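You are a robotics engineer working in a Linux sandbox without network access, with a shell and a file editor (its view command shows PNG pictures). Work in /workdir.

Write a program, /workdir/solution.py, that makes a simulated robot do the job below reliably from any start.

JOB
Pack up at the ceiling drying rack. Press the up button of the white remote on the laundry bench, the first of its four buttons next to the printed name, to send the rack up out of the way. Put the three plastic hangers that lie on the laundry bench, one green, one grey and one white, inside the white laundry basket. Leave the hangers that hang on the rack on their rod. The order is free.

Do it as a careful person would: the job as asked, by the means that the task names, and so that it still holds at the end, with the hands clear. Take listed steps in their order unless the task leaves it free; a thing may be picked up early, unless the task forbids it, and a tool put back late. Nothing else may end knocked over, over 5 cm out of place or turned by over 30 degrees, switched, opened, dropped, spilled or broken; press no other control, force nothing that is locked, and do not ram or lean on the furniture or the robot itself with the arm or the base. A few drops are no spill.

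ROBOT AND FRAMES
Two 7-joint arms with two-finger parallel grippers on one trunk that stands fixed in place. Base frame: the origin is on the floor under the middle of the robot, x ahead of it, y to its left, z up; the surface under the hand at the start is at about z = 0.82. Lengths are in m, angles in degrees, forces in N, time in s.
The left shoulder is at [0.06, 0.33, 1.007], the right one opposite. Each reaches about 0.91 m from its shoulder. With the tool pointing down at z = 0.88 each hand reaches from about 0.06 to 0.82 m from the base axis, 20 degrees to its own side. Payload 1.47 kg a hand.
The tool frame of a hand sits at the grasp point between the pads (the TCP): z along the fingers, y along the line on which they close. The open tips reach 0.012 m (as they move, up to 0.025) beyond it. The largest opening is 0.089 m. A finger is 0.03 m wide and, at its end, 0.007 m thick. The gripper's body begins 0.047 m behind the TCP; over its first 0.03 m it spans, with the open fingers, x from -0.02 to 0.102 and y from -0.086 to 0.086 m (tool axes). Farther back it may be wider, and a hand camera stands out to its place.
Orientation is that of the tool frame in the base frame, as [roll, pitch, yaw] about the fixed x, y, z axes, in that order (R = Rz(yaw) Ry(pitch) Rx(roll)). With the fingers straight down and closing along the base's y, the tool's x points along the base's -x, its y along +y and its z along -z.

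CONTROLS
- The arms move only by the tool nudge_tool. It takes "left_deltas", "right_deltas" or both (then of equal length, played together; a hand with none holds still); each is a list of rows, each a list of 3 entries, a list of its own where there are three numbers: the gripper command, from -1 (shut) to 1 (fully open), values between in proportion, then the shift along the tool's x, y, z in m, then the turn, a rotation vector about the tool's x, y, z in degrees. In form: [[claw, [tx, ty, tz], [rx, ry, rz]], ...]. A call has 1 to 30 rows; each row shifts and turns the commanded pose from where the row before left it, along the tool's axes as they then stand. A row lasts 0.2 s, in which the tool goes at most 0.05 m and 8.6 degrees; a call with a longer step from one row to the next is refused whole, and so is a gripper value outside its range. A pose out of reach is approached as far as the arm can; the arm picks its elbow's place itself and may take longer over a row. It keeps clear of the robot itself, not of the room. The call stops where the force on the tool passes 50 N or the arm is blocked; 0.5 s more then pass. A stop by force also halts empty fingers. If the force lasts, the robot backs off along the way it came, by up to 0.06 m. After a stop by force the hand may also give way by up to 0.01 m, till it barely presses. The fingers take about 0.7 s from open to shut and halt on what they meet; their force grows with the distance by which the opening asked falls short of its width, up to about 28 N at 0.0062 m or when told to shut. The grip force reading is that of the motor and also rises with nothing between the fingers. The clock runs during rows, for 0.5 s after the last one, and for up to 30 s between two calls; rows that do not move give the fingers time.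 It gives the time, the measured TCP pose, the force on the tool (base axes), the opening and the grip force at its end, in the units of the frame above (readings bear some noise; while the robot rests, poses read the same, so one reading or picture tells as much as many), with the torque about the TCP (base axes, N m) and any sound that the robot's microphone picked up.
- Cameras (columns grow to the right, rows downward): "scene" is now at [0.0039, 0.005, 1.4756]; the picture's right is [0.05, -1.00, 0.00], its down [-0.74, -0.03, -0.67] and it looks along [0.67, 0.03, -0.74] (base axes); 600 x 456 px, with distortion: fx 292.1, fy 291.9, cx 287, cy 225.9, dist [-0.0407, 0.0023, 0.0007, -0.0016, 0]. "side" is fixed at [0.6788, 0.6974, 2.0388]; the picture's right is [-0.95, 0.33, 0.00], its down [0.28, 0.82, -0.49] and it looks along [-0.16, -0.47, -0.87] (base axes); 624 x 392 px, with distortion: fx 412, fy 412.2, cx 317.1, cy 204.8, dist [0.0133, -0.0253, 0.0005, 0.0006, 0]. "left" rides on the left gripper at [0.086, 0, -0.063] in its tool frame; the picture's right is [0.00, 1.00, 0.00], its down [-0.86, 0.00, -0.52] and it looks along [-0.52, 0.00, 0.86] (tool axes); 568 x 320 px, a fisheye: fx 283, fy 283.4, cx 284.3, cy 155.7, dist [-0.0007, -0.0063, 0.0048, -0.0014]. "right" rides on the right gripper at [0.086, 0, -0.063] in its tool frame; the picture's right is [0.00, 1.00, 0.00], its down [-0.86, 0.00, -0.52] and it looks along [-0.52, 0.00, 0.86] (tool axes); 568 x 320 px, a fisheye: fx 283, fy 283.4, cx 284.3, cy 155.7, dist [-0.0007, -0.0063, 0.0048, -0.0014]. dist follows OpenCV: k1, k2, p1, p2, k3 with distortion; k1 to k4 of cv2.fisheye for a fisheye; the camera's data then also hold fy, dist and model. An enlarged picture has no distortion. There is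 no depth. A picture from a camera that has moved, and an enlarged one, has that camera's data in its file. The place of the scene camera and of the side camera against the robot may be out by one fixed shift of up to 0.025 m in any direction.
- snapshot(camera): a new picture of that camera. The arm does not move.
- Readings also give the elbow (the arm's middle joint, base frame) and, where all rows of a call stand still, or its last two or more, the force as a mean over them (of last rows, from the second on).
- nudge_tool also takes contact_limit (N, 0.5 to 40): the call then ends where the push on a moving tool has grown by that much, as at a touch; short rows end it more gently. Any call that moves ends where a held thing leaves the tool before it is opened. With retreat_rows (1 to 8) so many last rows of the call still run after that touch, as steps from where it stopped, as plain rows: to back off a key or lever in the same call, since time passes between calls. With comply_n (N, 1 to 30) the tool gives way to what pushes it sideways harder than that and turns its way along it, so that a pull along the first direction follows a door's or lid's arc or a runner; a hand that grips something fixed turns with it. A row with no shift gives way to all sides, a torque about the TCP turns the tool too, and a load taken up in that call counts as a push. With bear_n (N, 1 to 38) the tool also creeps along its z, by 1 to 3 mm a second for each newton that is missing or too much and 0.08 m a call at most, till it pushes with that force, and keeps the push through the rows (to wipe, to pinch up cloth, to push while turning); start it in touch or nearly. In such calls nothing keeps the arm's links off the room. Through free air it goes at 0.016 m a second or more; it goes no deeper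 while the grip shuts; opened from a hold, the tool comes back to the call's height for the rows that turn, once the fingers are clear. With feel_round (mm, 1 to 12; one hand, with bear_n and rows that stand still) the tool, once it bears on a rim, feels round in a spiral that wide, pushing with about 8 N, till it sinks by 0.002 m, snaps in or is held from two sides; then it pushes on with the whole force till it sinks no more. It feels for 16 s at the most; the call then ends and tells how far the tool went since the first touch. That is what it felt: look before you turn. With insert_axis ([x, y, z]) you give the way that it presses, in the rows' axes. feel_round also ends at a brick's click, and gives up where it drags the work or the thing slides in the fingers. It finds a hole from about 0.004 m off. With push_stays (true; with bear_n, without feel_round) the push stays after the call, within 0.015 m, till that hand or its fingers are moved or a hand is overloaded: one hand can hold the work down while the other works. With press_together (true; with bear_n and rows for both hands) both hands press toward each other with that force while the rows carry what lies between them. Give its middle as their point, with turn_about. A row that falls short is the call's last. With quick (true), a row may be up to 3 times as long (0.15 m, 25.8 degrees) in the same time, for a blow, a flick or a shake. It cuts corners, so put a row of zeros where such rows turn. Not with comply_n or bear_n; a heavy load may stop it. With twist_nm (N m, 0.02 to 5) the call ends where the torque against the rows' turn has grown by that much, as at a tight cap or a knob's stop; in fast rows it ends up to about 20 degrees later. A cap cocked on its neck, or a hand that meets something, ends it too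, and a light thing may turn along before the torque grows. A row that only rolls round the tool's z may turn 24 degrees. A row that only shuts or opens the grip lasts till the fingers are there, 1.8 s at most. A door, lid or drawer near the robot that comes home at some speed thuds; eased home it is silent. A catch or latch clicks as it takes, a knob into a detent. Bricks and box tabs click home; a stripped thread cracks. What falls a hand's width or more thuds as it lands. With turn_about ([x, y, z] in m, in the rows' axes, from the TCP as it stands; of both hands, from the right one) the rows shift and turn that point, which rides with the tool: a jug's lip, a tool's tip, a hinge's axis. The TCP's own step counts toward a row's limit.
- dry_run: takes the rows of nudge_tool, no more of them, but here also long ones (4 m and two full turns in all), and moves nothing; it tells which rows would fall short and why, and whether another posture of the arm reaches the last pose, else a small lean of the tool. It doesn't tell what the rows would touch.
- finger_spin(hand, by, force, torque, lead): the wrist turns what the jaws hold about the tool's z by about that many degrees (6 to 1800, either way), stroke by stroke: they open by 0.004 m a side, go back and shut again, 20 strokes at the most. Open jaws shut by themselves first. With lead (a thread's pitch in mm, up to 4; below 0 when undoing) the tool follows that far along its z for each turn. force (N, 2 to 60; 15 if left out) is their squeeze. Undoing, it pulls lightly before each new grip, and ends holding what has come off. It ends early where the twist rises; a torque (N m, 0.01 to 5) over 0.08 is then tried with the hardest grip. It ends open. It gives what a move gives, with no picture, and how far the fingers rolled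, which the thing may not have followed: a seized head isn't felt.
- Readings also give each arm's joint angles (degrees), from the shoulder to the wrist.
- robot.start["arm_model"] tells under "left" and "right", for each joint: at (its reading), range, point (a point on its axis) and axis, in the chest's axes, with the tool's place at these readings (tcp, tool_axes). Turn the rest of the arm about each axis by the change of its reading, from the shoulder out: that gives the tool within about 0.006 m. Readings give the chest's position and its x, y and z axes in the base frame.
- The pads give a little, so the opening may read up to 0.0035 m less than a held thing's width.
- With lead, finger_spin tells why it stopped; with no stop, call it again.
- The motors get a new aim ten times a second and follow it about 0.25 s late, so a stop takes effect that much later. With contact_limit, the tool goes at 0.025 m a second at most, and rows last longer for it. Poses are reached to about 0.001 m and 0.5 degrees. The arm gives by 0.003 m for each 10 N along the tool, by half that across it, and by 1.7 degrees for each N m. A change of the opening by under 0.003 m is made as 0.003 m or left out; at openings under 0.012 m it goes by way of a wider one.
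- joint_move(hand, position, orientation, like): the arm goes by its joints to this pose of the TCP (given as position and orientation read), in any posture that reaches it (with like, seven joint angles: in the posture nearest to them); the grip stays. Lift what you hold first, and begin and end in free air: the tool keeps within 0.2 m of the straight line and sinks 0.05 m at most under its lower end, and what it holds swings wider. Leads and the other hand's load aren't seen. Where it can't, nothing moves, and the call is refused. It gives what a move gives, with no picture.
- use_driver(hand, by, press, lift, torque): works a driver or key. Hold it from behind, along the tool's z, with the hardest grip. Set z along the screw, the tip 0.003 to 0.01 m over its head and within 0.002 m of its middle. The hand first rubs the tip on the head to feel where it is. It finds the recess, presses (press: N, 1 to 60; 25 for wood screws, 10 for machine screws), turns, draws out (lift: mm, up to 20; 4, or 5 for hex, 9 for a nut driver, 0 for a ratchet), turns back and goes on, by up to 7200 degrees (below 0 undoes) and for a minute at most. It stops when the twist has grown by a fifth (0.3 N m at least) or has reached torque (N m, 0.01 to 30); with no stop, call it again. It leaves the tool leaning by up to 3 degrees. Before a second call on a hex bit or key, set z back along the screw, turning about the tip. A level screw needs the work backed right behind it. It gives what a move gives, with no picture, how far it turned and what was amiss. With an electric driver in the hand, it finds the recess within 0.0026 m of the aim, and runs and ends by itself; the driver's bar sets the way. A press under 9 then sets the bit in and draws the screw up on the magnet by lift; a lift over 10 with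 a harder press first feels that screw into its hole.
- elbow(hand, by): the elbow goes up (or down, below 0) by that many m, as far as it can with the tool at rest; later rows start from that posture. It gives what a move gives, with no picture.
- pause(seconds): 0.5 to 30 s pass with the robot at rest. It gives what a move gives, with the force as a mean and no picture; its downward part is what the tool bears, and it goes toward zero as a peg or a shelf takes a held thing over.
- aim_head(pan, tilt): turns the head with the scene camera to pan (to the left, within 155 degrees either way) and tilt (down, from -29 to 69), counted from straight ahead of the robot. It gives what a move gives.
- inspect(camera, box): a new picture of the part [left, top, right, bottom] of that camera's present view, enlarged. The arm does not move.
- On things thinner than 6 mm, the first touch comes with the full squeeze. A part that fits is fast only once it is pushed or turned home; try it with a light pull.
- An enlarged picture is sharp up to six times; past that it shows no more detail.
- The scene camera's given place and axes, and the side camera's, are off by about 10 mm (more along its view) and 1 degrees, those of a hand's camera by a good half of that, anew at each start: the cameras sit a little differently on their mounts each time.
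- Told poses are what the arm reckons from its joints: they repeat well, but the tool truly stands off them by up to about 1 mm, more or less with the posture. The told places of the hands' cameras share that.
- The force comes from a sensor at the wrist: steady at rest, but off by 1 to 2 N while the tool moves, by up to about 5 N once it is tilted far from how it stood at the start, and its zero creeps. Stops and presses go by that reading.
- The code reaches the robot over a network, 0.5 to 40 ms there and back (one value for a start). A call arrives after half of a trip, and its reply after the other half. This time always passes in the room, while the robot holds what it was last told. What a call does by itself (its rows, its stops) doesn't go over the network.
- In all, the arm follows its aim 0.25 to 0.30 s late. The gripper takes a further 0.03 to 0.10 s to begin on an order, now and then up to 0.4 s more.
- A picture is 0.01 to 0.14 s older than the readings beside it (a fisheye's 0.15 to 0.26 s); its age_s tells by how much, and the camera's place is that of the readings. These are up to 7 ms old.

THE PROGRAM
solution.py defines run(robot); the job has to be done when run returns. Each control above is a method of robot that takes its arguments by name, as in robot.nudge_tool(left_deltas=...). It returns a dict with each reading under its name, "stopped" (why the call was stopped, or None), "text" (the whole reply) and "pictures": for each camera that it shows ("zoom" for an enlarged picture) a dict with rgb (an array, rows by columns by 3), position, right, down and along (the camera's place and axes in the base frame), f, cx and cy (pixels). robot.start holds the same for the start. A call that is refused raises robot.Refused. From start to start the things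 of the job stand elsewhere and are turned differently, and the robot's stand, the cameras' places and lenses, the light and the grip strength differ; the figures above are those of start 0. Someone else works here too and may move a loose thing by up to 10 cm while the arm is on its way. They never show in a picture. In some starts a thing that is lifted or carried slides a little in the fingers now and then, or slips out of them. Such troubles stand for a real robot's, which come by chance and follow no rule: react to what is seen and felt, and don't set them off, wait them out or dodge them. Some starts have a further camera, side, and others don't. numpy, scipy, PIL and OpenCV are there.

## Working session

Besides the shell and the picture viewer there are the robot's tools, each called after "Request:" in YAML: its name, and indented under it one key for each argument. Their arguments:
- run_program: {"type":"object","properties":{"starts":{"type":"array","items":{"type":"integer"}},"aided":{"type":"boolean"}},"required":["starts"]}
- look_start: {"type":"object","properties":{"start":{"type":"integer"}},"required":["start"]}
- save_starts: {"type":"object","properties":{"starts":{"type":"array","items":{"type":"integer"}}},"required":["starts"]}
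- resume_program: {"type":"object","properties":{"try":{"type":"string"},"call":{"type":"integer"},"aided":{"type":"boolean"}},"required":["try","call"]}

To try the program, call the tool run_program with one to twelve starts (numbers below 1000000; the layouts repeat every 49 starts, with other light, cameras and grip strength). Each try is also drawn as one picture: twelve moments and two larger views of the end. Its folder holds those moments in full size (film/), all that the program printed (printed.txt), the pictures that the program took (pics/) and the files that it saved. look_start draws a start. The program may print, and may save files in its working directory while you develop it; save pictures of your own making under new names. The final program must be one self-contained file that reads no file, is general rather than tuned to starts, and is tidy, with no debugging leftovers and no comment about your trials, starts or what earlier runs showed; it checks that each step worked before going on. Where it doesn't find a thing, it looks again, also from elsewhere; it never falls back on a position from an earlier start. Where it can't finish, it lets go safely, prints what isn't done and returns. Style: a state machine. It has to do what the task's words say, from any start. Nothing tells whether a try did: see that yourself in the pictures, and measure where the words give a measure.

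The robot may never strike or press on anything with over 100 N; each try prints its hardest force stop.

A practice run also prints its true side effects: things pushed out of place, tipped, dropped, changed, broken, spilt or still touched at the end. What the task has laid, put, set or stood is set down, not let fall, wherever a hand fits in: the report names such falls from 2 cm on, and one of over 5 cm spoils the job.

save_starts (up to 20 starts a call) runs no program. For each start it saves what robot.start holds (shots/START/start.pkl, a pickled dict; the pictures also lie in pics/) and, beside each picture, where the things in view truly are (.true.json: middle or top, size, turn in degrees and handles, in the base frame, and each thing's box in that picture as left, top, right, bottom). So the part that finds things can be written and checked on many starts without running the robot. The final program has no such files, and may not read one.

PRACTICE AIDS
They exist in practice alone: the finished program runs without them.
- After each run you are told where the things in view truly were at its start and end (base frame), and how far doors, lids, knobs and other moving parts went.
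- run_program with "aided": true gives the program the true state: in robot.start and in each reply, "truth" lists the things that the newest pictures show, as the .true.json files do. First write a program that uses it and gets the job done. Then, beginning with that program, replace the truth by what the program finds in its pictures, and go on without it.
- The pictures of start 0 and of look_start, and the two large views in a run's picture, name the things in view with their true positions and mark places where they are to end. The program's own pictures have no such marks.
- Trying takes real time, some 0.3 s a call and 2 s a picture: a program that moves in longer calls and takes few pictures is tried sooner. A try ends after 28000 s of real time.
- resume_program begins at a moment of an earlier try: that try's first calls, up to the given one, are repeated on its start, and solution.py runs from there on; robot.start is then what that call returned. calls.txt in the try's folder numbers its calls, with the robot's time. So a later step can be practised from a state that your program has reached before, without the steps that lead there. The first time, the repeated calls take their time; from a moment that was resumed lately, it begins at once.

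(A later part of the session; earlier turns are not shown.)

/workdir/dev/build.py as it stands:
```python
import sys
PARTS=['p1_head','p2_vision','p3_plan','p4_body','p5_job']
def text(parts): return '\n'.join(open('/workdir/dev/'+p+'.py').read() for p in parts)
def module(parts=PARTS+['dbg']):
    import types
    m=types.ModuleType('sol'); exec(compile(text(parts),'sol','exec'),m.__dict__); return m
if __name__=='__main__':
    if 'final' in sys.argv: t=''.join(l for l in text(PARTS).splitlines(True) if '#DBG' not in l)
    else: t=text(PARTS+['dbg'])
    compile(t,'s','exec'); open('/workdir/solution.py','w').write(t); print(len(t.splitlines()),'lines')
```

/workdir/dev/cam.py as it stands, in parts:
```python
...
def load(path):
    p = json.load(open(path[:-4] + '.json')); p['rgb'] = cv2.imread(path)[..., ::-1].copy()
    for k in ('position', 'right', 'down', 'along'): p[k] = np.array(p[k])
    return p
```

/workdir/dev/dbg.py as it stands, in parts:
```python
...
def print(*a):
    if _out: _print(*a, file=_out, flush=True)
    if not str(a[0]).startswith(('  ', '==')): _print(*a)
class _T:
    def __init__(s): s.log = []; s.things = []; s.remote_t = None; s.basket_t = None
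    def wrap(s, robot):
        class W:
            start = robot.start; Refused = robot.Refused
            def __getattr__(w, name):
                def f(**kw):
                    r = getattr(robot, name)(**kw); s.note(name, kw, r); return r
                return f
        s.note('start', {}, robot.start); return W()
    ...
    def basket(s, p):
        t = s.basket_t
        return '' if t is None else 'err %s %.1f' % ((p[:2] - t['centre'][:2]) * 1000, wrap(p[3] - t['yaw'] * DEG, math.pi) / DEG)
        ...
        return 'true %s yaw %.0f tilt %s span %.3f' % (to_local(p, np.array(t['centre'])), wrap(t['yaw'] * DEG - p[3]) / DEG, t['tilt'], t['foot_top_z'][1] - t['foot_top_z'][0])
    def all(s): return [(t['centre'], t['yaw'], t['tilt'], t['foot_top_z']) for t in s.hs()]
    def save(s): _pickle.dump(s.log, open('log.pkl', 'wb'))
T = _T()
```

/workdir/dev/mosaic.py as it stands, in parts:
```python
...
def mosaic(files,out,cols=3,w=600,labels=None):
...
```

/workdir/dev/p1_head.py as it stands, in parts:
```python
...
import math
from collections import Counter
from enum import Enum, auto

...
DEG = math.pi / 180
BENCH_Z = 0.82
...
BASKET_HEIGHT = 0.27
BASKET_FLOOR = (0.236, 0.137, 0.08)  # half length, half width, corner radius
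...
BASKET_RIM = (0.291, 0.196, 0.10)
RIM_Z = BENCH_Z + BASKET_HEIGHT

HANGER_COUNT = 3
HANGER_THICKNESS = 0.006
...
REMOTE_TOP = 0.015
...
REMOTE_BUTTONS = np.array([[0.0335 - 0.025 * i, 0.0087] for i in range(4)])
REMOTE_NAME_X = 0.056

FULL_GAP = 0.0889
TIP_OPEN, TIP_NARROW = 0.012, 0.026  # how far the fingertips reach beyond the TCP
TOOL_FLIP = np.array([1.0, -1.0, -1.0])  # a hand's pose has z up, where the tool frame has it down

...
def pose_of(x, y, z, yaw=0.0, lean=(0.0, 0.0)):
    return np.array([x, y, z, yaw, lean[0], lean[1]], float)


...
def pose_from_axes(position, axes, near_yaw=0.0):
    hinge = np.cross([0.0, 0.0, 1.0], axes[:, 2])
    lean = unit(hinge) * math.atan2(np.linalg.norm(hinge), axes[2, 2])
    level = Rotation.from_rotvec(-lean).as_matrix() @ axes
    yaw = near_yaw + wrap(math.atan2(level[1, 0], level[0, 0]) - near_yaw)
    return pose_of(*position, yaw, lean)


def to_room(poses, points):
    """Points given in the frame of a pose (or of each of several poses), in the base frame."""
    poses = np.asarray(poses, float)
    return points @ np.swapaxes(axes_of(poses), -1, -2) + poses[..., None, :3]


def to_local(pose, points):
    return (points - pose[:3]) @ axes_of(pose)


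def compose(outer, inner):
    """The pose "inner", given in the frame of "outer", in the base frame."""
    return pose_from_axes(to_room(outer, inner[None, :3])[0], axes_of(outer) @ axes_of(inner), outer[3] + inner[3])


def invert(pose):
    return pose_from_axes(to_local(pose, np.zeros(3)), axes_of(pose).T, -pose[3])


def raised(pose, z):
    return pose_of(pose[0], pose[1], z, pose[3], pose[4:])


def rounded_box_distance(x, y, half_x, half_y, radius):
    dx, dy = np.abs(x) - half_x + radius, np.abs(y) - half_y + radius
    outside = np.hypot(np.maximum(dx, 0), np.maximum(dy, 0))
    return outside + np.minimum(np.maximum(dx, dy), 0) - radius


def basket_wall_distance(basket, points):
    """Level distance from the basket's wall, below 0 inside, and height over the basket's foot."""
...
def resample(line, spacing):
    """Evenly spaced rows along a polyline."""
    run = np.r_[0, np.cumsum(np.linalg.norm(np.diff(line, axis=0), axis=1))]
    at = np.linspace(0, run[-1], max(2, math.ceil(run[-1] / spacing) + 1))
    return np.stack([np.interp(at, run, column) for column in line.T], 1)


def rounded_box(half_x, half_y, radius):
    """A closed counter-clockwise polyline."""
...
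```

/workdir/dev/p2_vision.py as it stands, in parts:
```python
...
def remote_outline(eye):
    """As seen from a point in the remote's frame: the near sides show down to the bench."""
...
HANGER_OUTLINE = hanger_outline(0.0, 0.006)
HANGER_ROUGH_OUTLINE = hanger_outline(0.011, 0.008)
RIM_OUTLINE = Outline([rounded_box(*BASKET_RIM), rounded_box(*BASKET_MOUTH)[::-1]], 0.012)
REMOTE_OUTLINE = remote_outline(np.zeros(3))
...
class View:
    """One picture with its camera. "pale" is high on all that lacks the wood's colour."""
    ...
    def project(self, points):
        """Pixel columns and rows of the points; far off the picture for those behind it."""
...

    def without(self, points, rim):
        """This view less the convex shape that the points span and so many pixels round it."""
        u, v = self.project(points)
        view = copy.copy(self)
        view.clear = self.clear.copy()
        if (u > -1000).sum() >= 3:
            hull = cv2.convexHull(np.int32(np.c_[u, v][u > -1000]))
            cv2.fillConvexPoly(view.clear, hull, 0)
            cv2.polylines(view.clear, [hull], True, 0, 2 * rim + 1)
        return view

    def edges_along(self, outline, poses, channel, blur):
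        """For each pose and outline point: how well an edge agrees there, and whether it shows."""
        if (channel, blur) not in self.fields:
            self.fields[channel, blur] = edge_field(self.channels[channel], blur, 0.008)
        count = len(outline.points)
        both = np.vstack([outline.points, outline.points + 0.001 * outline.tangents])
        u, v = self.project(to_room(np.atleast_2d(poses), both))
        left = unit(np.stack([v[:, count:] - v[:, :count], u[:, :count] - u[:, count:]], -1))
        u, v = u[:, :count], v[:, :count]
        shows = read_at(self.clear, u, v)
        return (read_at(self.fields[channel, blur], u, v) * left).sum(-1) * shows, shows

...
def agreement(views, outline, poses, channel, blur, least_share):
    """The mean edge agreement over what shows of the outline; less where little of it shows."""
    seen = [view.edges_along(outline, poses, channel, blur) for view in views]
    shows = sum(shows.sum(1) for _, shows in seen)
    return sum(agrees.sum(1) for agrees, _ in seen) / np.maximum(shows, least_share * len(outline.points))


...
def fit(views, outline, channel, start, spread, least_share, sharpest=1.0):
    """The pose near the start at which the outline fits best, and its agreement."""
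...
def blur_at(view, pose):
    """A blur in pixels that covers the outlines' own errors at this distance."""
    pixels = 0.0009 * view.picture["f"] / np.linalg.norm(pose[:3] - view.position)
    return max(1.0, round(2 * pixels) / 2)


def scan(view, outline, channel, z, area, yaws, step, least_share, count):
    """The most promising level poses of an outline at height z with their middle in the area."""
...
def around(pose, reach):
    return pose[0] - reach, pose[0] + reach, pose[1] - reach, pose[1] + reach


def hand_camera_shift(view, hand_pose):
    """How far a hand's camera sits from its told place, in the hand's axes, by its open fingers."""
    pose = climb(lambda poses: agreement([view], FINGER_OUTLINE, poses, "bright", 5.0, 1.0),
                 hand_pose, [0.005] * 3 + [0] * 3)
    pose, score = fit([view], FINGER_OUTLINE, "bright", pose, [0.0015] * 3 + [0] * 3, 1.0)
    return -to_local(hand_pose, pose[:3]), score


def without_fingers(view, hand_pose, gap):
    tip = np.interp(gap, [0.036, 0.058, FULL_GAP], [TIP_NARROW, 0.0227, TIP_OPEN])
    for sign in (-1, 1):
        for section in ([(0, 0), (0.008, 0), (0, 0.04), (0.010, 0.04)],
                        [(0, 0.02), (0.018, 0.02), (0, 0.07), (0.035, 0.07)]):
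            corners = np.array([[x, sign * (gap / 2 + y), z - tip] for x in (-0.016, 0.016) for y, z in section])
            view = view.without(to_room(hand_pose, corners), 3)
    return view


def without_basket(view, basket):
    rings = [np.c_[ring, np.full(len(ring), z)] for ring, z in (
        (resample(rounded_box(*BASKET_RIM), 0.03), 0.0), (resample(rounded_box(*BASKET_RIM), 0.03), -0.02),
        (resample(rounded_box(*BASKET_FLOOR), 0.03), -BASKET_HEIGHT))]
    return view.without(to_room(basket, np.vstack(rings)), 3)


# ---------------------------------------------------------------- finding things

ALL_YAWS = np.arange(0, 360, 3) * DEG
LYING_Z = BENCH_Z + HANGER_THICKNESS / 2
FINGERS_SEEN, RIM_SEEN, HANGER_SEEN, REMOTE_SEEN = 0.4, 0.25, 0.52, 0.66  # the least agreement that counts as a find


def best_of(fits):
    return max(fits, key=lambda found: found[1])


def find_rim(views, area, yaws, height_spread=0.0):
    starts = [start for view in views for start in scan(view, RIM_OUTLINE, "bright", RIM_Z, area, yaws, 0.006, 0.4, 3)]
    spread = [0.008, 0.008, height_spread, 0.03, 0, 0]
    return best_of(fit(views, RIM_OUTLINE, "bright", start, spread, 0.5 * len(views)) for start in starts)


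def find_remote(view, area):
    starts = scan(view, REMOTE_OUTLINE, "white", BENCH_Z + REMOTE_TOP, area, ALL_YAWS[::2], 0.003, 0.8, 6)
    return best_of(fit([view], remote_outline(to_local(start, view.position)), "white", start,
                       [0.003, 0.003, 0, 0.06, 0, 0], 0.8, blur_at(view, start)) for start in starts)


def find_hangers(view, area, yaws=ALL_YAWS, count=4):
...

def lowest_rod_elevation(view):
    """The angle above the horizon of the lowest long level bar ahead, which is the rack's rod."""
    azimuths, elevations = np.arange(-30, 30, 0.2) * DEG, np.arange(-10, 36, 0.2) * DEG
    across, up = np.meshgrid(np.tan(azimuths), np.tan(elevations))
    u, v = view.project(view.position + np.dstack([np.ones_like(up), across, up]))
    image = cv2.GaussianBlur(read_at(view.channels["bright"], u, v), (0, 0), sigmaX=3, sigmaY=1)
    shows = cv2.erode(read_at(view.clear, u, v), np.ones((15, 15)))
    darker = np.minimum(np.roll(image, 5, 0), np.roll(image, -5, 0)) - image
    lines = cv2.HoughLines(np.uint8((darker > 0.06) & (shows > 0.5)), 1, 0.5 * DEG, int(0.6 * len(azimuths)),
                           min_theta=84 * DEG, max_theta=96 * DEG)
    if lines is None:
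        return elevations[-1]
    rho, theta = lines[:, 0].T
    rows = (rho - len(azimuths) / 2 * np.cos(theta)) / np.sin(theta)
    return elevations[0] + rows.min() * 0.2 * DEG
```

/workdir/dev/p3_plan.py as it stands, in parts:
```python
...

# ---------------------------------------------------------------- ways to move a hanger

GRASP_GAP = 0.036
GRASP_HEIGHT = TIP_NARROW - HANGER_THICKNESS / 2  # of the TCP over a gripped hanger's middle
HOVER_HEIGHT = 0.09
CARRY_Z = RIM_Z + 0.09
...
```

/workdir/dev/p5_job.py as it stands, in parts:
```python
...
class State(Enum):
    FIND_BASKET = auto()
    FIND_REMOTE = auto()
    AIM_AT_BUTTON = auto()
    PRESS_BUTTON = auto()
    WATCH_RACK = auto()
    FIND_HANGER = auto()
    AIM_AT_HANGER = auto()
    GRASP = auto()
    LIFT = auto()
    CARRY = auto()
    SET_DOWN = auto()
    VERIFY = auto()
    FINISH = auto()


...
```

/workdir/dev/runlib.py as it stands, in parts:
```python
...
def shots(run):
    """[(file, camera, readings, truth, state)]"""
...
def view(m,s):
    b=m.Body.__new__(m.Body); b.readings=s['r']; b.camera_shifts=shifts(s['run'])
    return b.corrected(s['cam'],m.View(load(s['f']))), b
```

View /workdir/dev/m1.png

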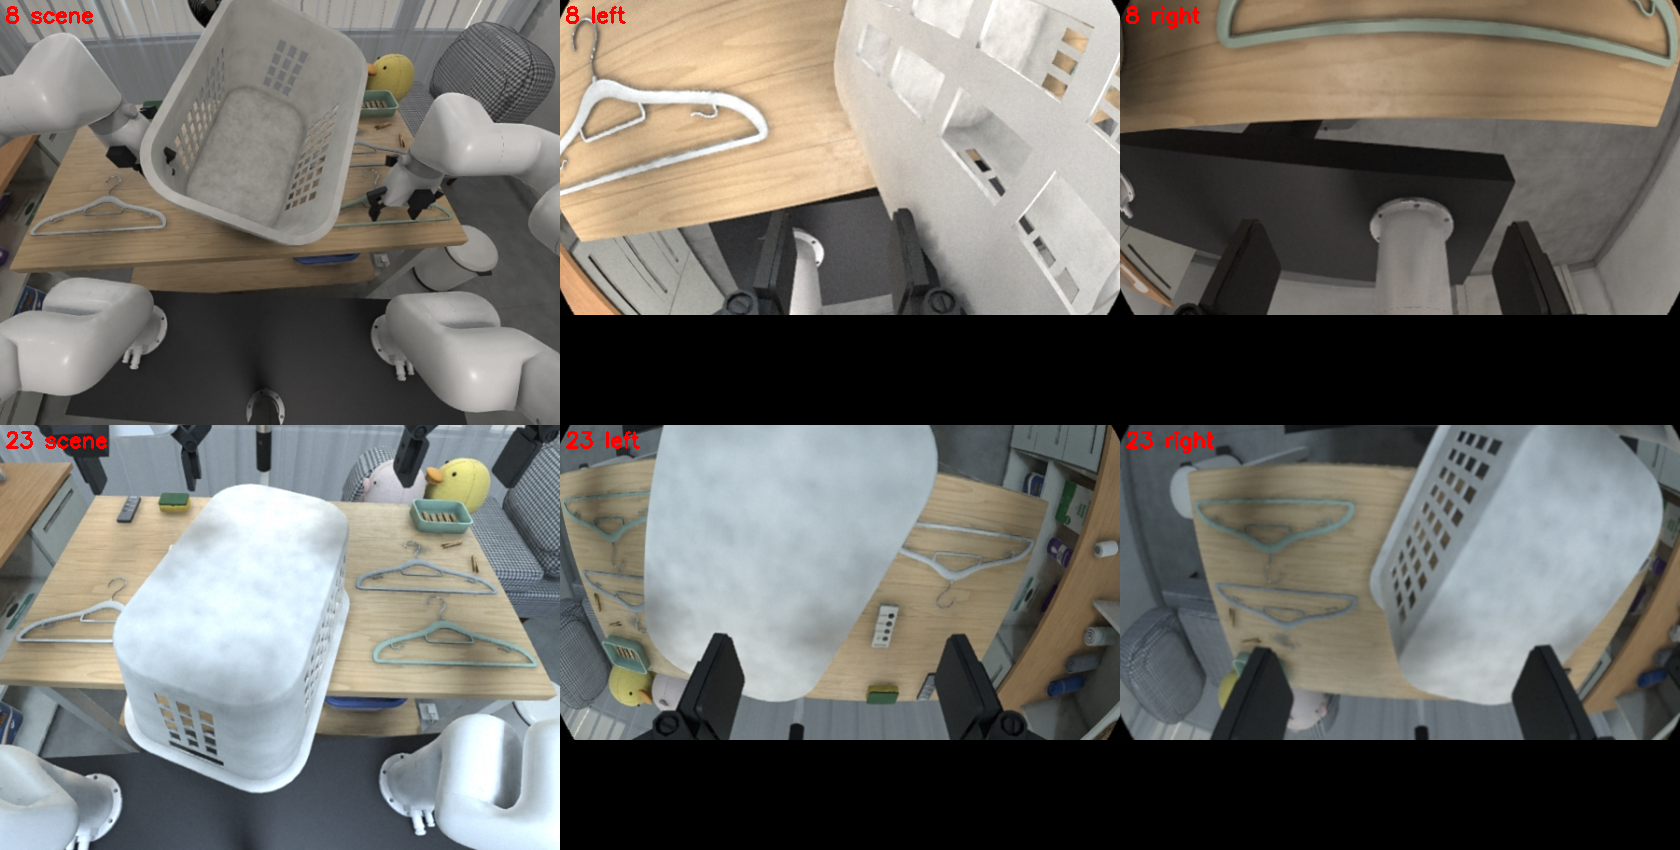

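```bash
cd /workdir/runs; grep -h "touch" 013*/dbg.txt | awk '{printf "%s ",$2}'; echo; grep -h "   gap" 013*/dbg.txt | awk '{printf "%s ",$2}'; echo; grep -h "   down" 013*/dbg.txt | awk '{printf "%s ",$2}'; echo; grep -h "rod" 013*/dbg.txt | awk '{printf "%.1f ",$2}'; echo;  grep -h "   room" 013*/dbg.txt | awk '{printf "%.3f/%s ",$2,$NF}'; echo; grep -h "in hand" 013*/dbg.txt | sed -E 's/.*\] (0\.[0-9]{2})[0-9]* true.*/\1/' | tr '\n' ' '; echo; python - <<'E'
import pickle
log=pickle.load(open('/workdir/runs/013_start5/log.pkl','rb'))
for n,kw,r,st in log:
    if 'heard' in r.get('text',''): print(list(r.keys())); print(r.get('heard'))
E
cd ../dev; cat > t11.py <<'E'
from build import *; from runlib import *; from data import *; import sys,time
m=module(); DEG=m.DEG
# tilted / overhanging / rim hangers in the drop runs
for r in sorted(glob.glob('/workdir/runs/012_*')):
    S=shots(r); done=set()
    B=[t for s in S for t in s['truth'] if t['name']=='laundry basket'][0]; B=m.pose_of(*B['centre'][:2],m.RIM_Z,B['yaw']*DEG)
    for s in S:
        if s['state']!='CARRY': continue
        for t in s['truth']:
            if t['name']!='plastic hanger' or not 0.7<t['centre'][2]<1.2: continue
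            H=m.pose_of(*t['centre'],t['yaw']*DEG); span=t['foot_top_z'][1]-t['foot_top_z'][0]
            if m.basket_wall_distance(B,H[:3])[0]<0 or (span<0.008 and H[2]<0.825 and H[0]>0.33): continue
            key=(s['cam'],tuple(np.round(H[:3],2)))
            if key in done: continue
            done.add(key); v,b=view(m,s)
            z=m.RIM_Z+0.003 if H[2]>1 else m.LYING_Z
            if H[2]<1: v=m.without_basket(v,B)
            area=m.around(B,0.35) if H[2]>1 else m.BENCH_AREA
            st=m.scan(v,m.HANGER_ROUGH_OUTLINE,'pale',z,area,m.ALL_YAWS,0.005,0.4,4); o=[]
            for p in st:
                bl=m.blur_at(v,p)
                p1,q1=m.fit([v],m.HANGER_OUTLINE,'pale',p,[.004,.004,0,.025,0,0],.35,bl)
                p2,q2=m.fit([v],m.HANGER_OUTLINE,'pale',p1+[0,0,.006,0,0,0],[.005,.005,.005,.025,.04,.04],.35,bl)
                near=np.linalg.norm(p1[:2]-H[:2])<0.04 and abs(m.wrap(p1[3]-H[3]))<0.2
                o.append(('*' if near else '')+'%.2f/%.2f'%(q1,q2)+(' e%.0f/%.0f'%(np.linalg.norm(p1[:2]-H[:2])*1e3,np.linalg.norm(p2[:3]-H[:3])*1e3) if near else ''))
            print(r[-2:],s['cam'][0],H[:3],'span %.3f'%span,' '.join(o))
E
time python t11.py
```

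```text
0.8447 0.8442 0.8451 0.8449 0.8444 0.8445 0.8451 0.8443 0.8445 0.8455 0.8445 0.8449 0.8449 0.8443 0.8442 0.8449 0.8444 0.8445 0.8445 0.8448 0.8449 0.8445 0.8450 0.8451 0.8439 0.8449 0.8447 0.8446 0.8449 0.8449 0.8439 0.8446 0.8446 0.8446 0.8454 0.8457 
0.0139 0.0139 0.0139 0.014 0.014 0.014 0.0139 0.0139 0.0139 0.014 0.014 0.014 0.0139 0.0139 0.0139 0.014 0.014 0.014 0.014 0.0143 0.014 0.014 0.014 0.014 0.014 0.014 0.014 0.0139 0.0139 0.0139 0.0139 0.0139 0.0139 0.014 0.014 0.014 
-0.0008 0.0057 0.0117 -0.0008 0.0054 0.0114 0.0017 0.0053 0.0119 0.0021 0.0075 0.0136 -0.0006 0.0054 0.0115 0.0076 0.0211 0.0133 0.0034 0.0400 0.0253 0.0025 0.0088 0.0123 0.0007 0.0082 0.0354 0.0056 0.0121 0.0117 0.0007 0.0106 0.0118 0.0006 0.0064 0.0135 
32.0 32.0 32.3 32.3 32.5 32.5 32.5 32.5 30.1 30.1 33.1 33.1 31.3 31.3 31.1 31.1 33.9 33.9 32.1 32.1 31.0 31.0 32.9 32.9 
0.015/0.011 0.018/0.009 0.015/0.008 0.014/0.046 0.014/0.038 0.015/0.045 0.018/0.024 0.014/0.060 0.014/0.055 0.015/0.025 0.015/0.017 0.014/0.029 0.018/0.009 0.018/0.007 0.014/0.008 0.018/0.036 0.018/0.029 0.014/0.078 0.015/0.018 0.018/0.052 0.013/0.142 -0.007/0.114 0.012/0.027 0.012/0.045 0.015/0.013 0.014/0.024 0.014/0.018 0.014/0.030 0.015/0.034 0.014/0.044 0.014/0.046 0.016/0.083 0.014/0.056 0.015/0.028 0.015/0.050 0.018/0.006 0.010/0.061 
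0.60 0.46 0.57 0.71 0.66 0.64 0.63 0.61 0.64 0.63 0.47 0.62 0.67 0.42 0.59 0.64 0.44 0.60 0.69 0.30 0.62 0.73 0.42 0.45 0.64 0.47 0.64 0.64 0.39 0.55 0.67 0.49 0.34 0.61 0.41 0.50 
['stopped', 'text', 'time', 'left_position', 'left_orientation', 'left_contact_force', 'left_wrist_torque', 'left_finger_gap', 'left_gripper_force', 'left_joint angles', 'left_elbow', 'right_position', 'right_orientation', 'right_contact_force', 'right_wrist_torque', 'right_finger_gap', 'right_gripper_force', 'right_joint angles', 'right_elbow', "left joints allow a turn about the tool's z of", 'chest position', 'chest axes', 'head pan, tilt', 'heard', 'stopped in row 12 (left hand)', 'truth']
click
10 r [ 0.471 -0.396  0.828] span 0.018 0.65/0.66 0.68/0.68 0.65/0.67 0.67/0.68
10 s [ 0.471 -0.396  0.828] span 0.018 0.68/0.68 0.57/0.60 0.56/0.56 0.67/0.68
10 r [ 0.251 -0.365  0.823] span 0.006 0.75/0.77 0.52/0.60 0.31/0.34 0.74/0.77
10 s [ 0.251 -0.365  0.823] span 0.006 0.68/0.68 0.54/0.55 0.67/0.68 0.72/0.74
10 l [ 0.251 -0.365  0.823] span 0.006 0.17/0.19 0.25/0.30 0.28/0.32 0.20/0.22
10 l [0.317 0.405 0.843] span 0.212 0.17/0.19 0.25/0.30 0.28/0.32 0.20/0.22
10 s [0.317 0.405 0.843] span 0.212 0.54/0.55 0.72/0.74 0.46/0.48 0.39/0.40
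10 r [ 0.35  -0.239  0.828] span 0.017 0.69/0.70 0.62/0.63 0.37/0.38 0.55/0.63
10 r [0.314 0.413 0.841] span 0.216 0.69/0.70 0.62/0.63 0.37/0.38 0.55/0.63
10 s [ 0.35  -0.239  0.828] span 0.017 0.66/0.67 0.63/0.67 0.71/0.74 0.45/0.46
10 s [0.314 0.413 0.841] span 0.216 0.66/0.67 0.63/0.67 0.71/0.74 0.45/0.46
10 r [ 0.17  -0.286  0.788] span 0.243 0.77/0.79 0.72/0.79 0.74/0.79 0.21/0.30
10 r [0.309 0.422 0.838] span 0.221 0.77/0.79 0.72/0.79 0.74/0.79 0.21/0.30
10 s [ 0.17  -0.286  0.788] span 0.243 0.43/0.45 0.37/0.37 0.30/0.37 0.29/0.33
10 s [0.309 0.422 0.838] span 0.221 0.43/0.45 0.37/0.37 0.30/0.37 0.29/0.33
10 r [0.296 0.439 0.83 ] span 0.228 0.78/0.79 0.67/0.79 0.73/0.79 0.49/0.49
10 s [0.296 0.439 0.83 ] span 0.228 0.72/0.74 0.46/0.51 0.70/0.74 0.44/0.49
10 r [0.265 0.473 0.811] span 0.236 0.45/0.46 0.48/0.48 0.48/0.50 0.49/0.50
10 s [0.265 0.473 0.811] span 0.235 0.30/0.36 *0.27/0.35 e5/15 0.29/0.30 0.31/0.34
12 r [ 0.585 -0.398  0.83 ] span 0.019 *0.67/0.72 e5/3 0.68/0.68 0.67/0.68 0.31/0.31
12 s [ 0.585 -0.398  0.83 ] span 0.019 0.71/0.71 *0.64/0.66 e7/4 0.55/0.55 0.65/0.71
13 l [0.421 0.215 1.093] span 0.006 0.10/0.14 0.18/0.22 0.16/0.16 0.18/0.20
13 s [0.421 0.215 1.093] span 0.006 *0.51/0.54 e3/11 *0.51/0.54 e3/10 0.15/0.18 0.22/0.26
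13 r [0.421 0.215 1.093] span 0.006 0.19/0.24 0.18/0.20 0.14/0.19 0.13/0.17
14 r [ 0.676 -0.427  0.825] span 0.013 0.77/0.79 *0.69/0.73 e8/10 0.76/0.79 *0.68/0.73 e10/10
14 s [ 0.676 -0.427  0.825] span 0.013 0.74/0.75 0.75/0.77 *0.63/0.63 e7/7 *0.63/0.63 e7/7
14 l [ 0.676 -0.427  0.825] span 0.013 0.56/0.69 0.56/0.69 0.26/0.28 0.21/0.25
14 l [0.547 0.359 0.834] span 0.041 *0.56/0.69 e3/5 *0.56/0.69 e3/6 0.26/0.28 0.21/0.25
14 s [0.547 0.359 0.834] span 0.041 0.78/0.79 *0.65/0.74 e10/6 0.64/0.65 0.64/0.65
15 r [ 0.517 -0.382  0.828] span 0.017 0.69/0.72 0.69/0.71 0.69/0.71 0.69/0.72
15 s [ 0.517 -0.382  0.828] span 0.017 0.65/0.66 0.55/0.63 0.50/0.51 0.64/0.66
15 l [ 0.517 -0.382  0.828] span 0.017 0.37/0.38 0.36/0.39 0.37/0.38 0.32/0.34
15 r [ 0.274 -0.331  0.823] span 0.006 0.78/0.81 0.52/0.53 0.70/0.81 0.46/0.48
15 s [ 0.274 -0.331  0.823] span 0.006 0.59/0.60 0.51/0.51 0.58/0.60 0.57/0.60
t7 l [0.537 0.443 0.828] span 0.038 *0.60/0.66 e4/8 *0.58/0.66 e8/10 0.29/0.32 *0.50/0.66 e5/12
t7 s [0.537 0.443 0.828] span 0.038 0.74/0.74 0.64/0.64 *0.58/0.62 e15/8 0.64/0.64
t7 r [ 0.517 -0.392  0.827] span 0.019 0.68/0.69 *0.63/0.64 e5/4 0.38/0.39 0.65/0.69
t7 r [0.537 0.443 0.828] span 0.038 0.68/0.69 0.63/0.64 0.38/0.39 0.65/0.69
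t7 s [ 0.517 -0.392  0.827] span 0.019 0.58/0.62 0.65/0.66 *0.56/0.57 e6/3 0.55/0.62
t7 r [ 0.46  -0.433  0.829] span 0.006 *0.63/0.66 e5/11 0.61/0.62 0.32/0.39 0.40/0.43
t7 s [ 0.46  -0.433  0.829] span 0.006 0.58/0.62 *0.57/0.57 e6/10 0.51/0.52 0.55/0.62
t7 r [ 0.477 -0.22   1.093] span 0.006 0.17/0.21 0.22/0.25 0.16/0.20 0.20/0.25
t7 s [ 0.477 -0.22   1.093] span 0.006 *0.47/0.48 e0/9 *0.47/0.48 e1/8 0.17/0.19 0.23/0.23
t7 r [ 0.617 -0.44   0.826] span 0.025 0.73/0.74 0.72/0.74 0.63/0.74 0.24/0.28
t7 s [ 0.617 -0.44   0.826] span 0.025 0.57/0.61 0.54/0.57 0.55/0.61 0.53/0.57
t7 l [ 0.617 -0.44   0.826] span 0.025 0.54/0.65 0.53/0.65 0.49/0.65 0.36/0.37
t7 l [0.552 0.324 0.834] span 0.029 *0.54/0.65 e12/6 *0.53/0.65 e9/4 *0.49/0.65 e22/5 0.36/0.37
t7 s [0.552 0.324 0.834] span 0.029 *0.71/0.76 e10/6 0.55/0.58 0.37/0.38 *0.69/0.76 e11/5
real	0m37.178s
user	0m36.877s
sys	0m0.508s
```

```bash
cd /workdir/dev; mkdir -p old; cp p*.py dbg.py old/; python - <<'E'
import re
p=open('p1_head.py').read()
p=p.replace("from collections import Counter\n","from collections import Counter, namedtuple\n")
p=p.replace("REMOTE_NAME_X = 0.056\n","")
p=p.replace("RIM_Z = BENCH_Z + BASKET_HEIGHT\n","RIM_Z = BENCH_Z + BASKET_HEIGHT\nFLOOR_Z = BENCH_Z + 0.004\n")
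p=p.replace('''TOOL_FLIP =''','''GRASP_HEIGHT = TIP_NARROW - HANGER_THICKNESS / 2  # of the TCP over a gripped hanger's middle
TOOL_FLIP =''')
p=p.replace('''def rounded_box_distance(''','''def offset(points, one, other):
    """How far the points of a thing lie apart in two poses, at the most."""
    return np.linalg.norm(to_room(one, points) - to_room(other, points), axis=1).max()


def rounded_box_distance(''')
open('p1_head.py','w').write(p)

v=open('p2_vision.py').read()
a=v.index("    def without(self, points, rim):"); b=v.index("    def edges_along(")
v=v[:a]+'''    def without(self, shapes, border):
        """This view less the convex shapes that sets of points span, with a border in pixels."""
        view = copy.copy(self)
        view.clear = self.clear.copy()
        for u, v in zip(*self.project(np.array(shapes))):
            if (u > -1000).any():
                hull = cv2.convexHull(np.int32(np.c_[u, v][u > -1000]))
                cv2.fillConvexPoly(view.clear, hull, 0)
                cv2.polylines(view.clear, [hull], True, 0, 2 * border + 1)
        return view

'''+v[b:]
a=v.index("def without_fingers(")
v=v[:a]+'''def without_fingers(view, hand_pose, gap):
    tip = np.interp(gap, [0.036, 0.058, FULL_GAP], [TIP_NARROW, 0.0227, TIP_OPEN])
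    sections = ([(0, 0), (0.008, 0), (0, 0.04), (0.010, 0.04)], [(0, 0.02), (0.018, 0.02), (0, 0.07), (0.035, 0.07)])
    shapes = [[(x, sign * (gap / 2 + y), z - tip) for x in (-0.016, 0.016) for y, z in section]
              for sign in (-1, 1) for section in sections]
    return view.without(to_room(hand_pose, np.array(shapes)), 3)


def without_basket(view, basket):
    rings = [np.pad(rounded_box(*size), ((0, 0), (0, 1)), constant_values=z)
             for size, z in ((BASKET_RIM, 0.0), (BASKET_RIM, -0.02), (BASKET_FLOOR, -BASKET_HEIGHT))]
    return view.without([to_room(basket, np.vstack([resample(ring, 0.03) for ring in rings]))], 3)


def without_hanger(view, hanger):
    dashes = HANGER_OUTLINE.points[:, None] + HANGER_OUTLINE.tangents[:, None] * [[-0.003], [0.003]]
    return view.without(to_room(hanger, dashes), round(2 * blur_at(view, hanger)))


# ---------------------------------------------------------------- finding things

ALL_YAWS = np.arange(0, 360, 3) * DEG
# The least agreement that counts as a find. A hanger stands out less against the basket.
FINGERS_SEEN, RIM_SEEN, REMOTE_SEEN, HELD_SEEN = 0.4, 0.25, 0.56, 0.3
HANGER_SEEN = {BENCH_Z: 0.52, RIM_Z: 0.35, FLOOR_Z: 0.22}


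def best_of(fits):
    return max(fits, key=lambda found: found[1])


def yaws_about(yaw, degrees):
    return yaw + np.arange(-degrees, degrees + 1, 3) * DEG


def fit_rim(views, start, height_spread=0.0):
    return fit(views, RIM_OUTLINE, "bright", start, [0.008, 0.008, height_spread, 0.03, 0, 0], 0.5 * len(views))


def find_rim(views, area, yaws, heights=(RIM_Z,)):
    starts = [start for view, z in itertools.product(views, heights)
              for start in scan(view, RIM_OUTLINE, "bright", z, area, yaws, 0.006, 0.4, 3)]
    return best_of(fit_rim(views, start, np.ptp(heights) / 10) for start in starts)


def find_remote(view, area):
    starts = scan(view, REMOTE_OUTLINE, "white", BENCH_Z + REMOTE_TOP, area, ALL_YAWS[::2], 0.003, 0.8, 6)
    return best_of(fit([view], remote_outline(to_local(start, view.position)), "white", start,
                       [0.003, 0.003, 0, 0.06, 0, 0], 0.8, blur_at(view, start)) for start in starts)


def fit_hanger(view, start, spread):
    return fit([view], HANGER_OUTLINE, "pale", start, spread, 0.35, blur_at(view, start))


def hanger_agreement(view, poses, blur):
    return agreement([view], HANGER_OUTLINE, poses, "pale", blur, 0.35)


def find_hangers(view, area, support_z, yaws=ALL_YAWS):
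    """The hangers that lie at that height, level or propped up a little, the clearest first."""
    fits, found, least = [], [], HANGER_SEEN[support_z]
    for start in scan(view, HANGER_ROUGH_OUTLINE, "pale", support_z + HANGER_THICKNESS / 2, area, yaws, 0.005, 0.4, 6):
        pose, score = fit_hanger(view, start, [0.004, 0.004, 0, 0.025, 0, 0])
        if score > 0.7 * least:
            propped, better = fit_hanger(view, raised(pose, pose[2] + 0.006), [0.005, 0.005, 0.005, 0.025, 0.04, 0.04])
            fits.append((propped, better) if better > score + 0.06 else (pose, score))
    for pose, _ in sorted(fits, key=lambda pair: -pair[1]):
        T.scores.append(round(float(hanger_agreement(view, pose, blur_at(view, pose))[0]), 2))  #DBG
        if hanger_agreement(view, pose, blur_at(view, pose))[0] > least:
            found.append(pose)
            view = without_hanger(view, pose)
    return found


def find_held(view, hand_pose, held):
    """A gripped hanger's pose in the hand's frame. It may have swung about the pinch."""
    from_pinch = compose(pose_of(0, 0, GRASP_HEIGHT), held)
    swung = np.array([compose(hand_pose, compose(pose_of(0, 0, -GRASP_HEIGHT, 0, (0, angle)), from_pinch))
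                      for angle in np.arange(-30, 31, 1.5) * DEG])
    start = swung[hanger_agreement(view, swung, 3.0).argmax()]
    pose, score = fit_hanger(view, start, [0.003, 0.003, 0.002, 0.02, 0.02, 0.02])
    return compose(invert(hand_pose), pose), score


'''+v[v.index("def lowest_rod_elevation("):]
v=v.replace('''    if lines is None:
        return elevations[-1]
''','''    if lines is None:
        return math.nan
''')
open('p2_vision.py','w').write(v)
d=open('dbg.py').read()
d=d.replace("s.log = []; s.things = [];","s.log = []; s.scores = []; s.things = [];")
d=d.replace("    def all(s)","    def pop(s): o = s.scores; s.scores = []; return o\n    def all(s)")
open('dbg.py','w').write(d)
E
cat > t12.py <<'E'
from build import *; from runlib import *; import sys,time
m=module(['p1_head','p2_vision','dbg']+[]); DEG=m.DEG
exec(open('p3_plan.py').read().split('# ---------------------------------------------------------------- ways')[0],m.__dict__); exec(open('p4_body.py').read(),m.__dict__)
for r in sorted(glob.glob('/workdir/runs/013_*')):
    S=shots(r); o=[]
    B=[t for s in S for t in s['truth'] if t['name']=='laundry basket'][0]; B=m.pose_of(*B['centre'][:2],m.RIM_Z,B['yaw']*DEG)
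    held=None
    for s in S:
        h=s['cam']
        if h=='scene' or s['state'] not in('LIFT','CARRY','SET_DOWN'): continue
        v,b=view(m,s); P=b.pose(h); hs=[t for t in s['truth'] if t['name']=='plastic hanger' and t['centre'][2]<1.3]
        t=min(hs,key=lambda t:np.linalg.norm(t['centre']-P[:3]))
        if s['state']=='LIFT':
            held=m.compose(m.invert(P),m.pose_of(*t['centre'],t['yaw']*DEG)); held[2]=-0.023
        if s['state']!='SET_DOWN':
            t0=time.time(); hh,q=m.find_held(v,P,held); W=m.compose(P,hh); z=m.to_room(W,m.HANGER_POINTS)[:,2]
            o.append('%s %.2f e%2.0f low %3.0f/%3.0f'%(s['state'][0],q,np.linalg.norm(W[:3]-t['centre'])*1e3,(z.min()-0.003-P[2])*1e3,(t['foot_top_z'][0]-P[2])*1e3))
        else:
            f=m.find_hangers(v,m.around(B,0.08),m.FLOOR_Z,np.r_[m.yaws_about(B[3],30),m.yaws_about(B[3]+np.pi,30)])
            o.append('B %s %s |'%(m.T.pop()[:4],[int(min(np.linalg.norm(p[:2]-t['centre'][:2]) for t in hs)*1e3) for p in f]))
    print(r[-2:],' '.join(o).replace('| ','\n   '))
E
time python t12.py
```

```text
11 L 0.60 e 3 low -27/-26 C 0.38 e 6 low -31/-27 B [0.32, 0.0, 0.0, 0.24] [5, 97] 
   L 0.51 e 3 low -31/-26 C 0.45 e 3 low -28/-27 B [0.31, 0.32, 0.0, 0.27] [0, 0, 90] 
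   L 0.61 e 3 low -28/-26 C 0.43 e 3 low -26/-26 B [0.31, 0.0, 0.31, 0.3] [5, 1, 86] |
16 L 0.71 e 4 low -32/-26 C 0.34 e 3 low -50/-53 B [0.34, 0.0, 0.0] [4] 
   L 0.67 e 7 low -39/-26 C 0.39 e 7 low -50/-48 B [0.3, 0.0, 0.0, 0.28] [5, 4] 
   L 0.65 e 5 low -29/-26 C 0.42 e 4 low -55/-53 B [0.32, 0.0, 0.0, 0.27] [6, 4] |
17 L 0.62 e 1 low -27/-26 C 0.42 e 2 low -38/-39 B [0.42, 0.0, 0.0, 0.26] [4, 108] 
   L 0.60 e 5 low -34/-26 C 0.38 e 7 low -64/-63 B [0.44, 0.0, 0.0, 0.33] [8, 7] 
   L 0.62 e 4 low -35/-25 C 0.31 e 4 low -53/-59 B [0.33, 0.0, 0.0, 0.34] [5, 5] |
18 L 0.66 e 6 low -29/-27 C 0.37 e 7 low -40/-39 B [0.33, 0.03, 0.0, 0.29] [7, 109] 
   L 0.48 e 3 low -34/-26 C 0.49 e 3 low -31/-33 B [0.39, 0.01, 0.03, 0.31] [6, 4] 
   L 0.64 e 4 low -30/-26 C 0.47 e 4 low -29/-33 B [0.38, 0.0, 0.34, 0.03] [3, 4] |
19 L 0.71 e 4 low -29/-27 C 0.38 e 7 low -28/-27 B [0.33, 0.0, 0.0, 0.25] [6, 110] 
   L 0.46 e 4 low -34/-26 C 0.44 e 8 low -28/-26 B [0.34, 0.0, 0.3, 0.05] [1, 2] 
   L 0.60 e 4 low -32/-25 C 0.43 e 6 low -28/-26 B [0.36, 0.0, 0.0, 0.32] [2, 5] |
t2 L 0.66 e 5 low -30/-26 C 0.41 e 8 low -51/-48 B [0.38, 0.0, 0.0, 0.26] [0, 107] 
   L 0.49 e 6 low -34/-26 C 0.47 e 6 low -42/-43 B [0.36, 0.03, 0.04, 0.34] [14, 8] 
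   L 0.65 e 5 low -31/-25 C 0.47 e 4 low -72/-78 B [0.37, 0.0, 0.0, 0.34] [0, 7] |
20 L 0.69 e 2 low -26/-26 C 0.35 e11 low -41/-31 B [0.25, 0.26, 0.01, 0.02] [83, 3] 
   L 0.38 e 4 low -39/-44 C 0.33 e 7 low -48/-60 L 0.61 e 3 low -36/-26 C 0.46 e 3 low -106/-124 B [0.23, 0.21, 0.22, 0.23] [84, 0, 0] |
22 L 0.76 e 4 low -25/-25 C 0.40 e 2 low -52/-56 B [0.48, 0.0, 0.0, 0.22] [2, 73] 
   L 0.49 e 8 low -33/-26 C 0.39 e10 low -35/-36 B [0.46, 0.0, 0.0, 0.05] [4] 
   L 0.51 e 7 low -33/-26 C 0.39 e11 low -36/-39 B [0.44, 0.0, 0.0, 0.02] [5] |
t3 L 0.62 e 1 low -27/-25 C 0.45 e 4 low -35/-29 B [0.42, 0.0, 0.0, 0.24] [6, 99] 
   L 0.45 e 1 low -29/-25 C 0.48 e 5 low -35/-34 B [0.4, 0.41, 0.0, 0.26] [1, 2, 94] 
   L 0.63 e 2 low -28/-26 C 0.50 e 2 low -32/-39 B [0.38, -0.0, 0.39, 0.39] [2, 2, 1] |
t5 L 0.63 e 6 low -30/-26 C 0.42 e 4 low -41/-46 B [0.36, 0.0, 0.0, 0.28] [5, 110] 
   L 0.44 e 2 low -32/-26 C 0.50 e 5 low -33/-39 B [0.32, 0.0, 0.31, 0.03] [3, 4] 
   L 0.59 e 8 low -36/-26 C 0.48 e 5 low -33/-39 B [0.31, 0.31, 0.0, -0.0] [4, 2] |
t6 L 0.68 e 3 low -47/-49 C 0.44 e 2 low -74/-82 B [0.38, 0.0, 0.0, 0.02] [3] 
   L 0.29 e20 low -55/-26 C 0.21 e20 low -41/-64 B [0.38, 0.0, 0.01, 0.34] [6, 5] 
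   L 0.17 e53 low -154/-25 C 0.17 e25 low -50/-33 B [0.29, 0.28, 0.03, 0.0] [7, 5] |
t9 L 0.65 e 1 low -27/-26 C 0.49 e 2 low -54/-57 B [0.43, 0.0, 0.0, 0.04] [4] 
   L 0.49 e 5 low -33/-27 C 0.44 e 6 low -39/-26 B [0.41, 0.42, 0.0, 0.0] [3, 0] 
   L 0.51 e 5 low -32/-28 C 0.44 e 9 low -78/-68 B [0.4, 0.4, 0.01, 0.04] [5, 2] |
real	0m35.295s
user	0m35.081s
sys	0m0.292s
```

```bash
cd /workdir/dev; grep -E "calib|in hand|grip|   gap" ../runs/013_start6/dbg.txt | cut -c1-200; cat > t13.py <<'E'
from build import *; from runlib import *; import sys,time,cv2; from mosaic import mosaic
m=module(['p1_head','p2_vision','dbg']+[]); DEG=m.DEG
exec(open('p3_plan.py').read().split('# ---------------------------------------------------------------- ways')[0],m.__dict__); exec(open('p4_body.py').read(),m.__dict__)
ims=[]
for s in shots('013_start6'):
    h=s['cam']
    if h!='right' or s['state'] not in('LIFT','CARRY','AIM_AT_HANGER'): continue
    v,b=view(m,s); P=b.pose(h); hs=[t for t in s['truth'] if t['name']=='plastic hanger' and t['centre'][2]<1.3]
    t=min(hs,key=lambda t:np.linalg.norm(t['centre']-P[:3])); H=m.pose_of(*t['centre'],t['yaw']*DEG)
    u,w=v.project(m.to_room(H,m.HANGER_OUTLINE.points)); im=v.picture['rgb'][...,::-1].copy()
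    for a,c in zip(u,w): cv2.circle(im,(int(a+.5),int(c+.5)),1,(0,0,255),-1)
    ims.append(im)
mosaic(ims,'m1.png',3,568)
E
python t13.py
```

```text
   calib left [ 2.169 -4.641  6.237] 0.8595733727187911
   calib right [ 6.033  2.672 -3.845] 0.45416390714842164
   grip [-0.094 -0.027  0.023  0.288] hangers [(array([0.497, 0.459, 0.823, 4.757]), 0.7, 'err [-1. -2.  0.] -0.4')]
   gap 0.0139 true [ 0.097  0.003 -0.022] yaw -16 tilt 90 span 0.006
   in hand [ 0.1    0.001 -0.026 -0.276  0.055  0.074] 0.6796893805138174 true [ 0.097  0.003 -0.03 ] yaw -15 tilt 90 span 0.038
   grip [ 0.094 -0.027  0.023  2.854] hangers [(array([ 0.731, -0.373,  0.823,  4.772]), 0.55, 'err [-10.   5.   0.] 0.4')]
   gap 0.0139 true [ 0.095 -0.003 -0.023] yaw -166 tilt 90 span 0.006
   in hand [ 0.093  0.007 -0.022 -2.86   0.06   0.049] 0.4997548858712648 true [ 0.095 -0.003 -0.023] yaw -165 tilt 90 span 0.007
   grip [ 0.094 -0.027  0.023  2.854] hangers [(array([ 0.502, -0.395,  0.823,  4.778]), 0.53, 'err [-9.  5.  0.] 0.7')]
   gap 0.0139 true [ 0.095 -0.003 -0.022] yaw -165 tilt 90 span 0.006
   in hand [ 0.094  0.007 -0.021 -2.857  0.041  0.074] 0.3401011285862859 true [ 0.095 -0.003 -0.022] yaw -165 tilt 90 span 0.006
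```

View /workdir/dev/m1.png

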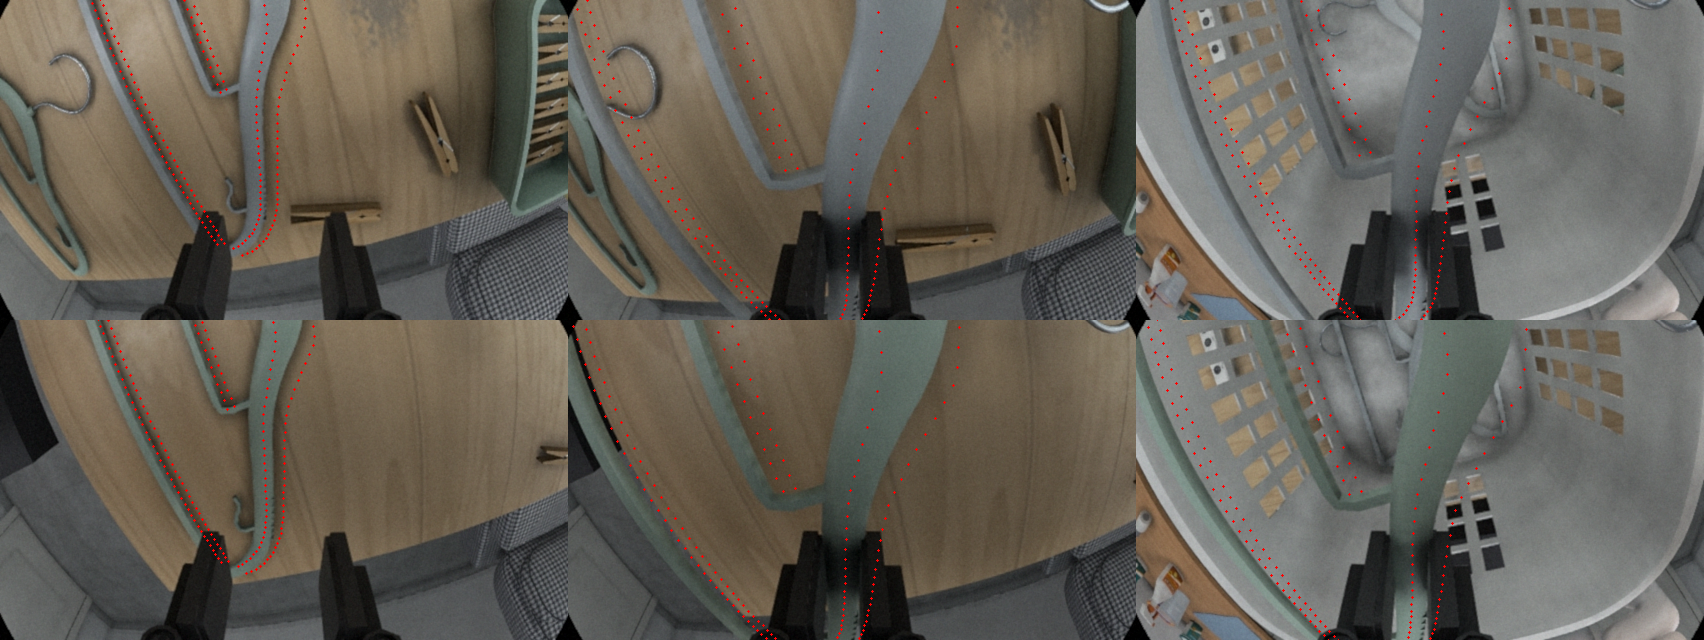

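```bash
cd /workdir/dev; cat > t14.py <<'E'
from build import *; from data import *; import sys,time,itertools
from scipy.spatial.transform import Rotation
m=module(['p1_head','p2_vision','dbg']); DEG=m.DEG
def new(view,P):
    steps=np.arange(-0.018,0.019,0.003)
    poses=P+np.pad(np.array(list(itertools.product(steps,repeat=3))),((0,0),(0,3)))
    sc=m.agreement([view],m.FINGER_OUTLINE,poses,'bright',4.0,1.0)
    fits=[m.fit([view],m.FINGER_OUTLINE,'bright',p,[0.0015]*3+[0]*3,1.0) for p in poses[np.argsort(-sc)[:4]]]
    pose,score=m.best_of(fits)
    return -m.to_local(P,pose[:3]),score
Q=[];Sh=[]
for n in starts():
    s,th=get(n)
    for h in m.HANDS:
        ax=Rotation.from_euler('xyz',s[h+'_orientation'],degrees=True).as_matrix()*m.TOOL_FLIP
        P=m.pose_from_axes(np.array(s[h+'_position']),ax); v=m.View(s['pictures'][h])
        a,qa=m.hand_camera_shift(v,P); t0=time.time(); b,qb=new(v,P); dt=time.time()-t0
        Q.append(qb); Sh.append(b)
        if np.abs(a-b).max()>0.001 or qb<0.7: print(n,h,a*1000,'%.2f'%qa,b*1000,'%.2f %.1fs'%(qb,dt))
print(np.sort(Q)[:20],np.abs(Sh).max(0),np.std(Sh,0))
E
time python t14.py
```

```text
5 left [ 1.422  3.323 -3.467] 0.68 [ 1.465  3.336 -3.449] 0.68 0.2s
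6 right [ 6.009  2.558 -3.997] 0.44 [ -3.773  -4.454 -14.338] 0.76 0.2s
8 left [-2.102  9.013 13.19 ] 0.20 [  7.529 -19.777  -3.871] 0.26 0.2s
57 left [-14.429   9.649  -6.608] 0.16 [ -2.559 -21.408  -4.447] 0.32 0.2s
106 left [ 13.062 -14.978  24.501] 0.24 [ 17.387 -17.663  -5.322] 0.30 0.1s
118 right [  0.2     1.321 -15.985] 0.69 [  0.21    1.322 -15.994] 0.69 0.1s
[0.264 0.298 0.316 0.682 0.69  0.72  0.743 0.746 0.75  0.758 0.758 0.766 0.767 0.773 0.774 0.777 0.787 0.791 0.794 0.795] [0.017 0.021 0.019] [0.005 0.005 0.006]
real	0m25.121s
user	0m24.044s
sys	0m0.988s
```

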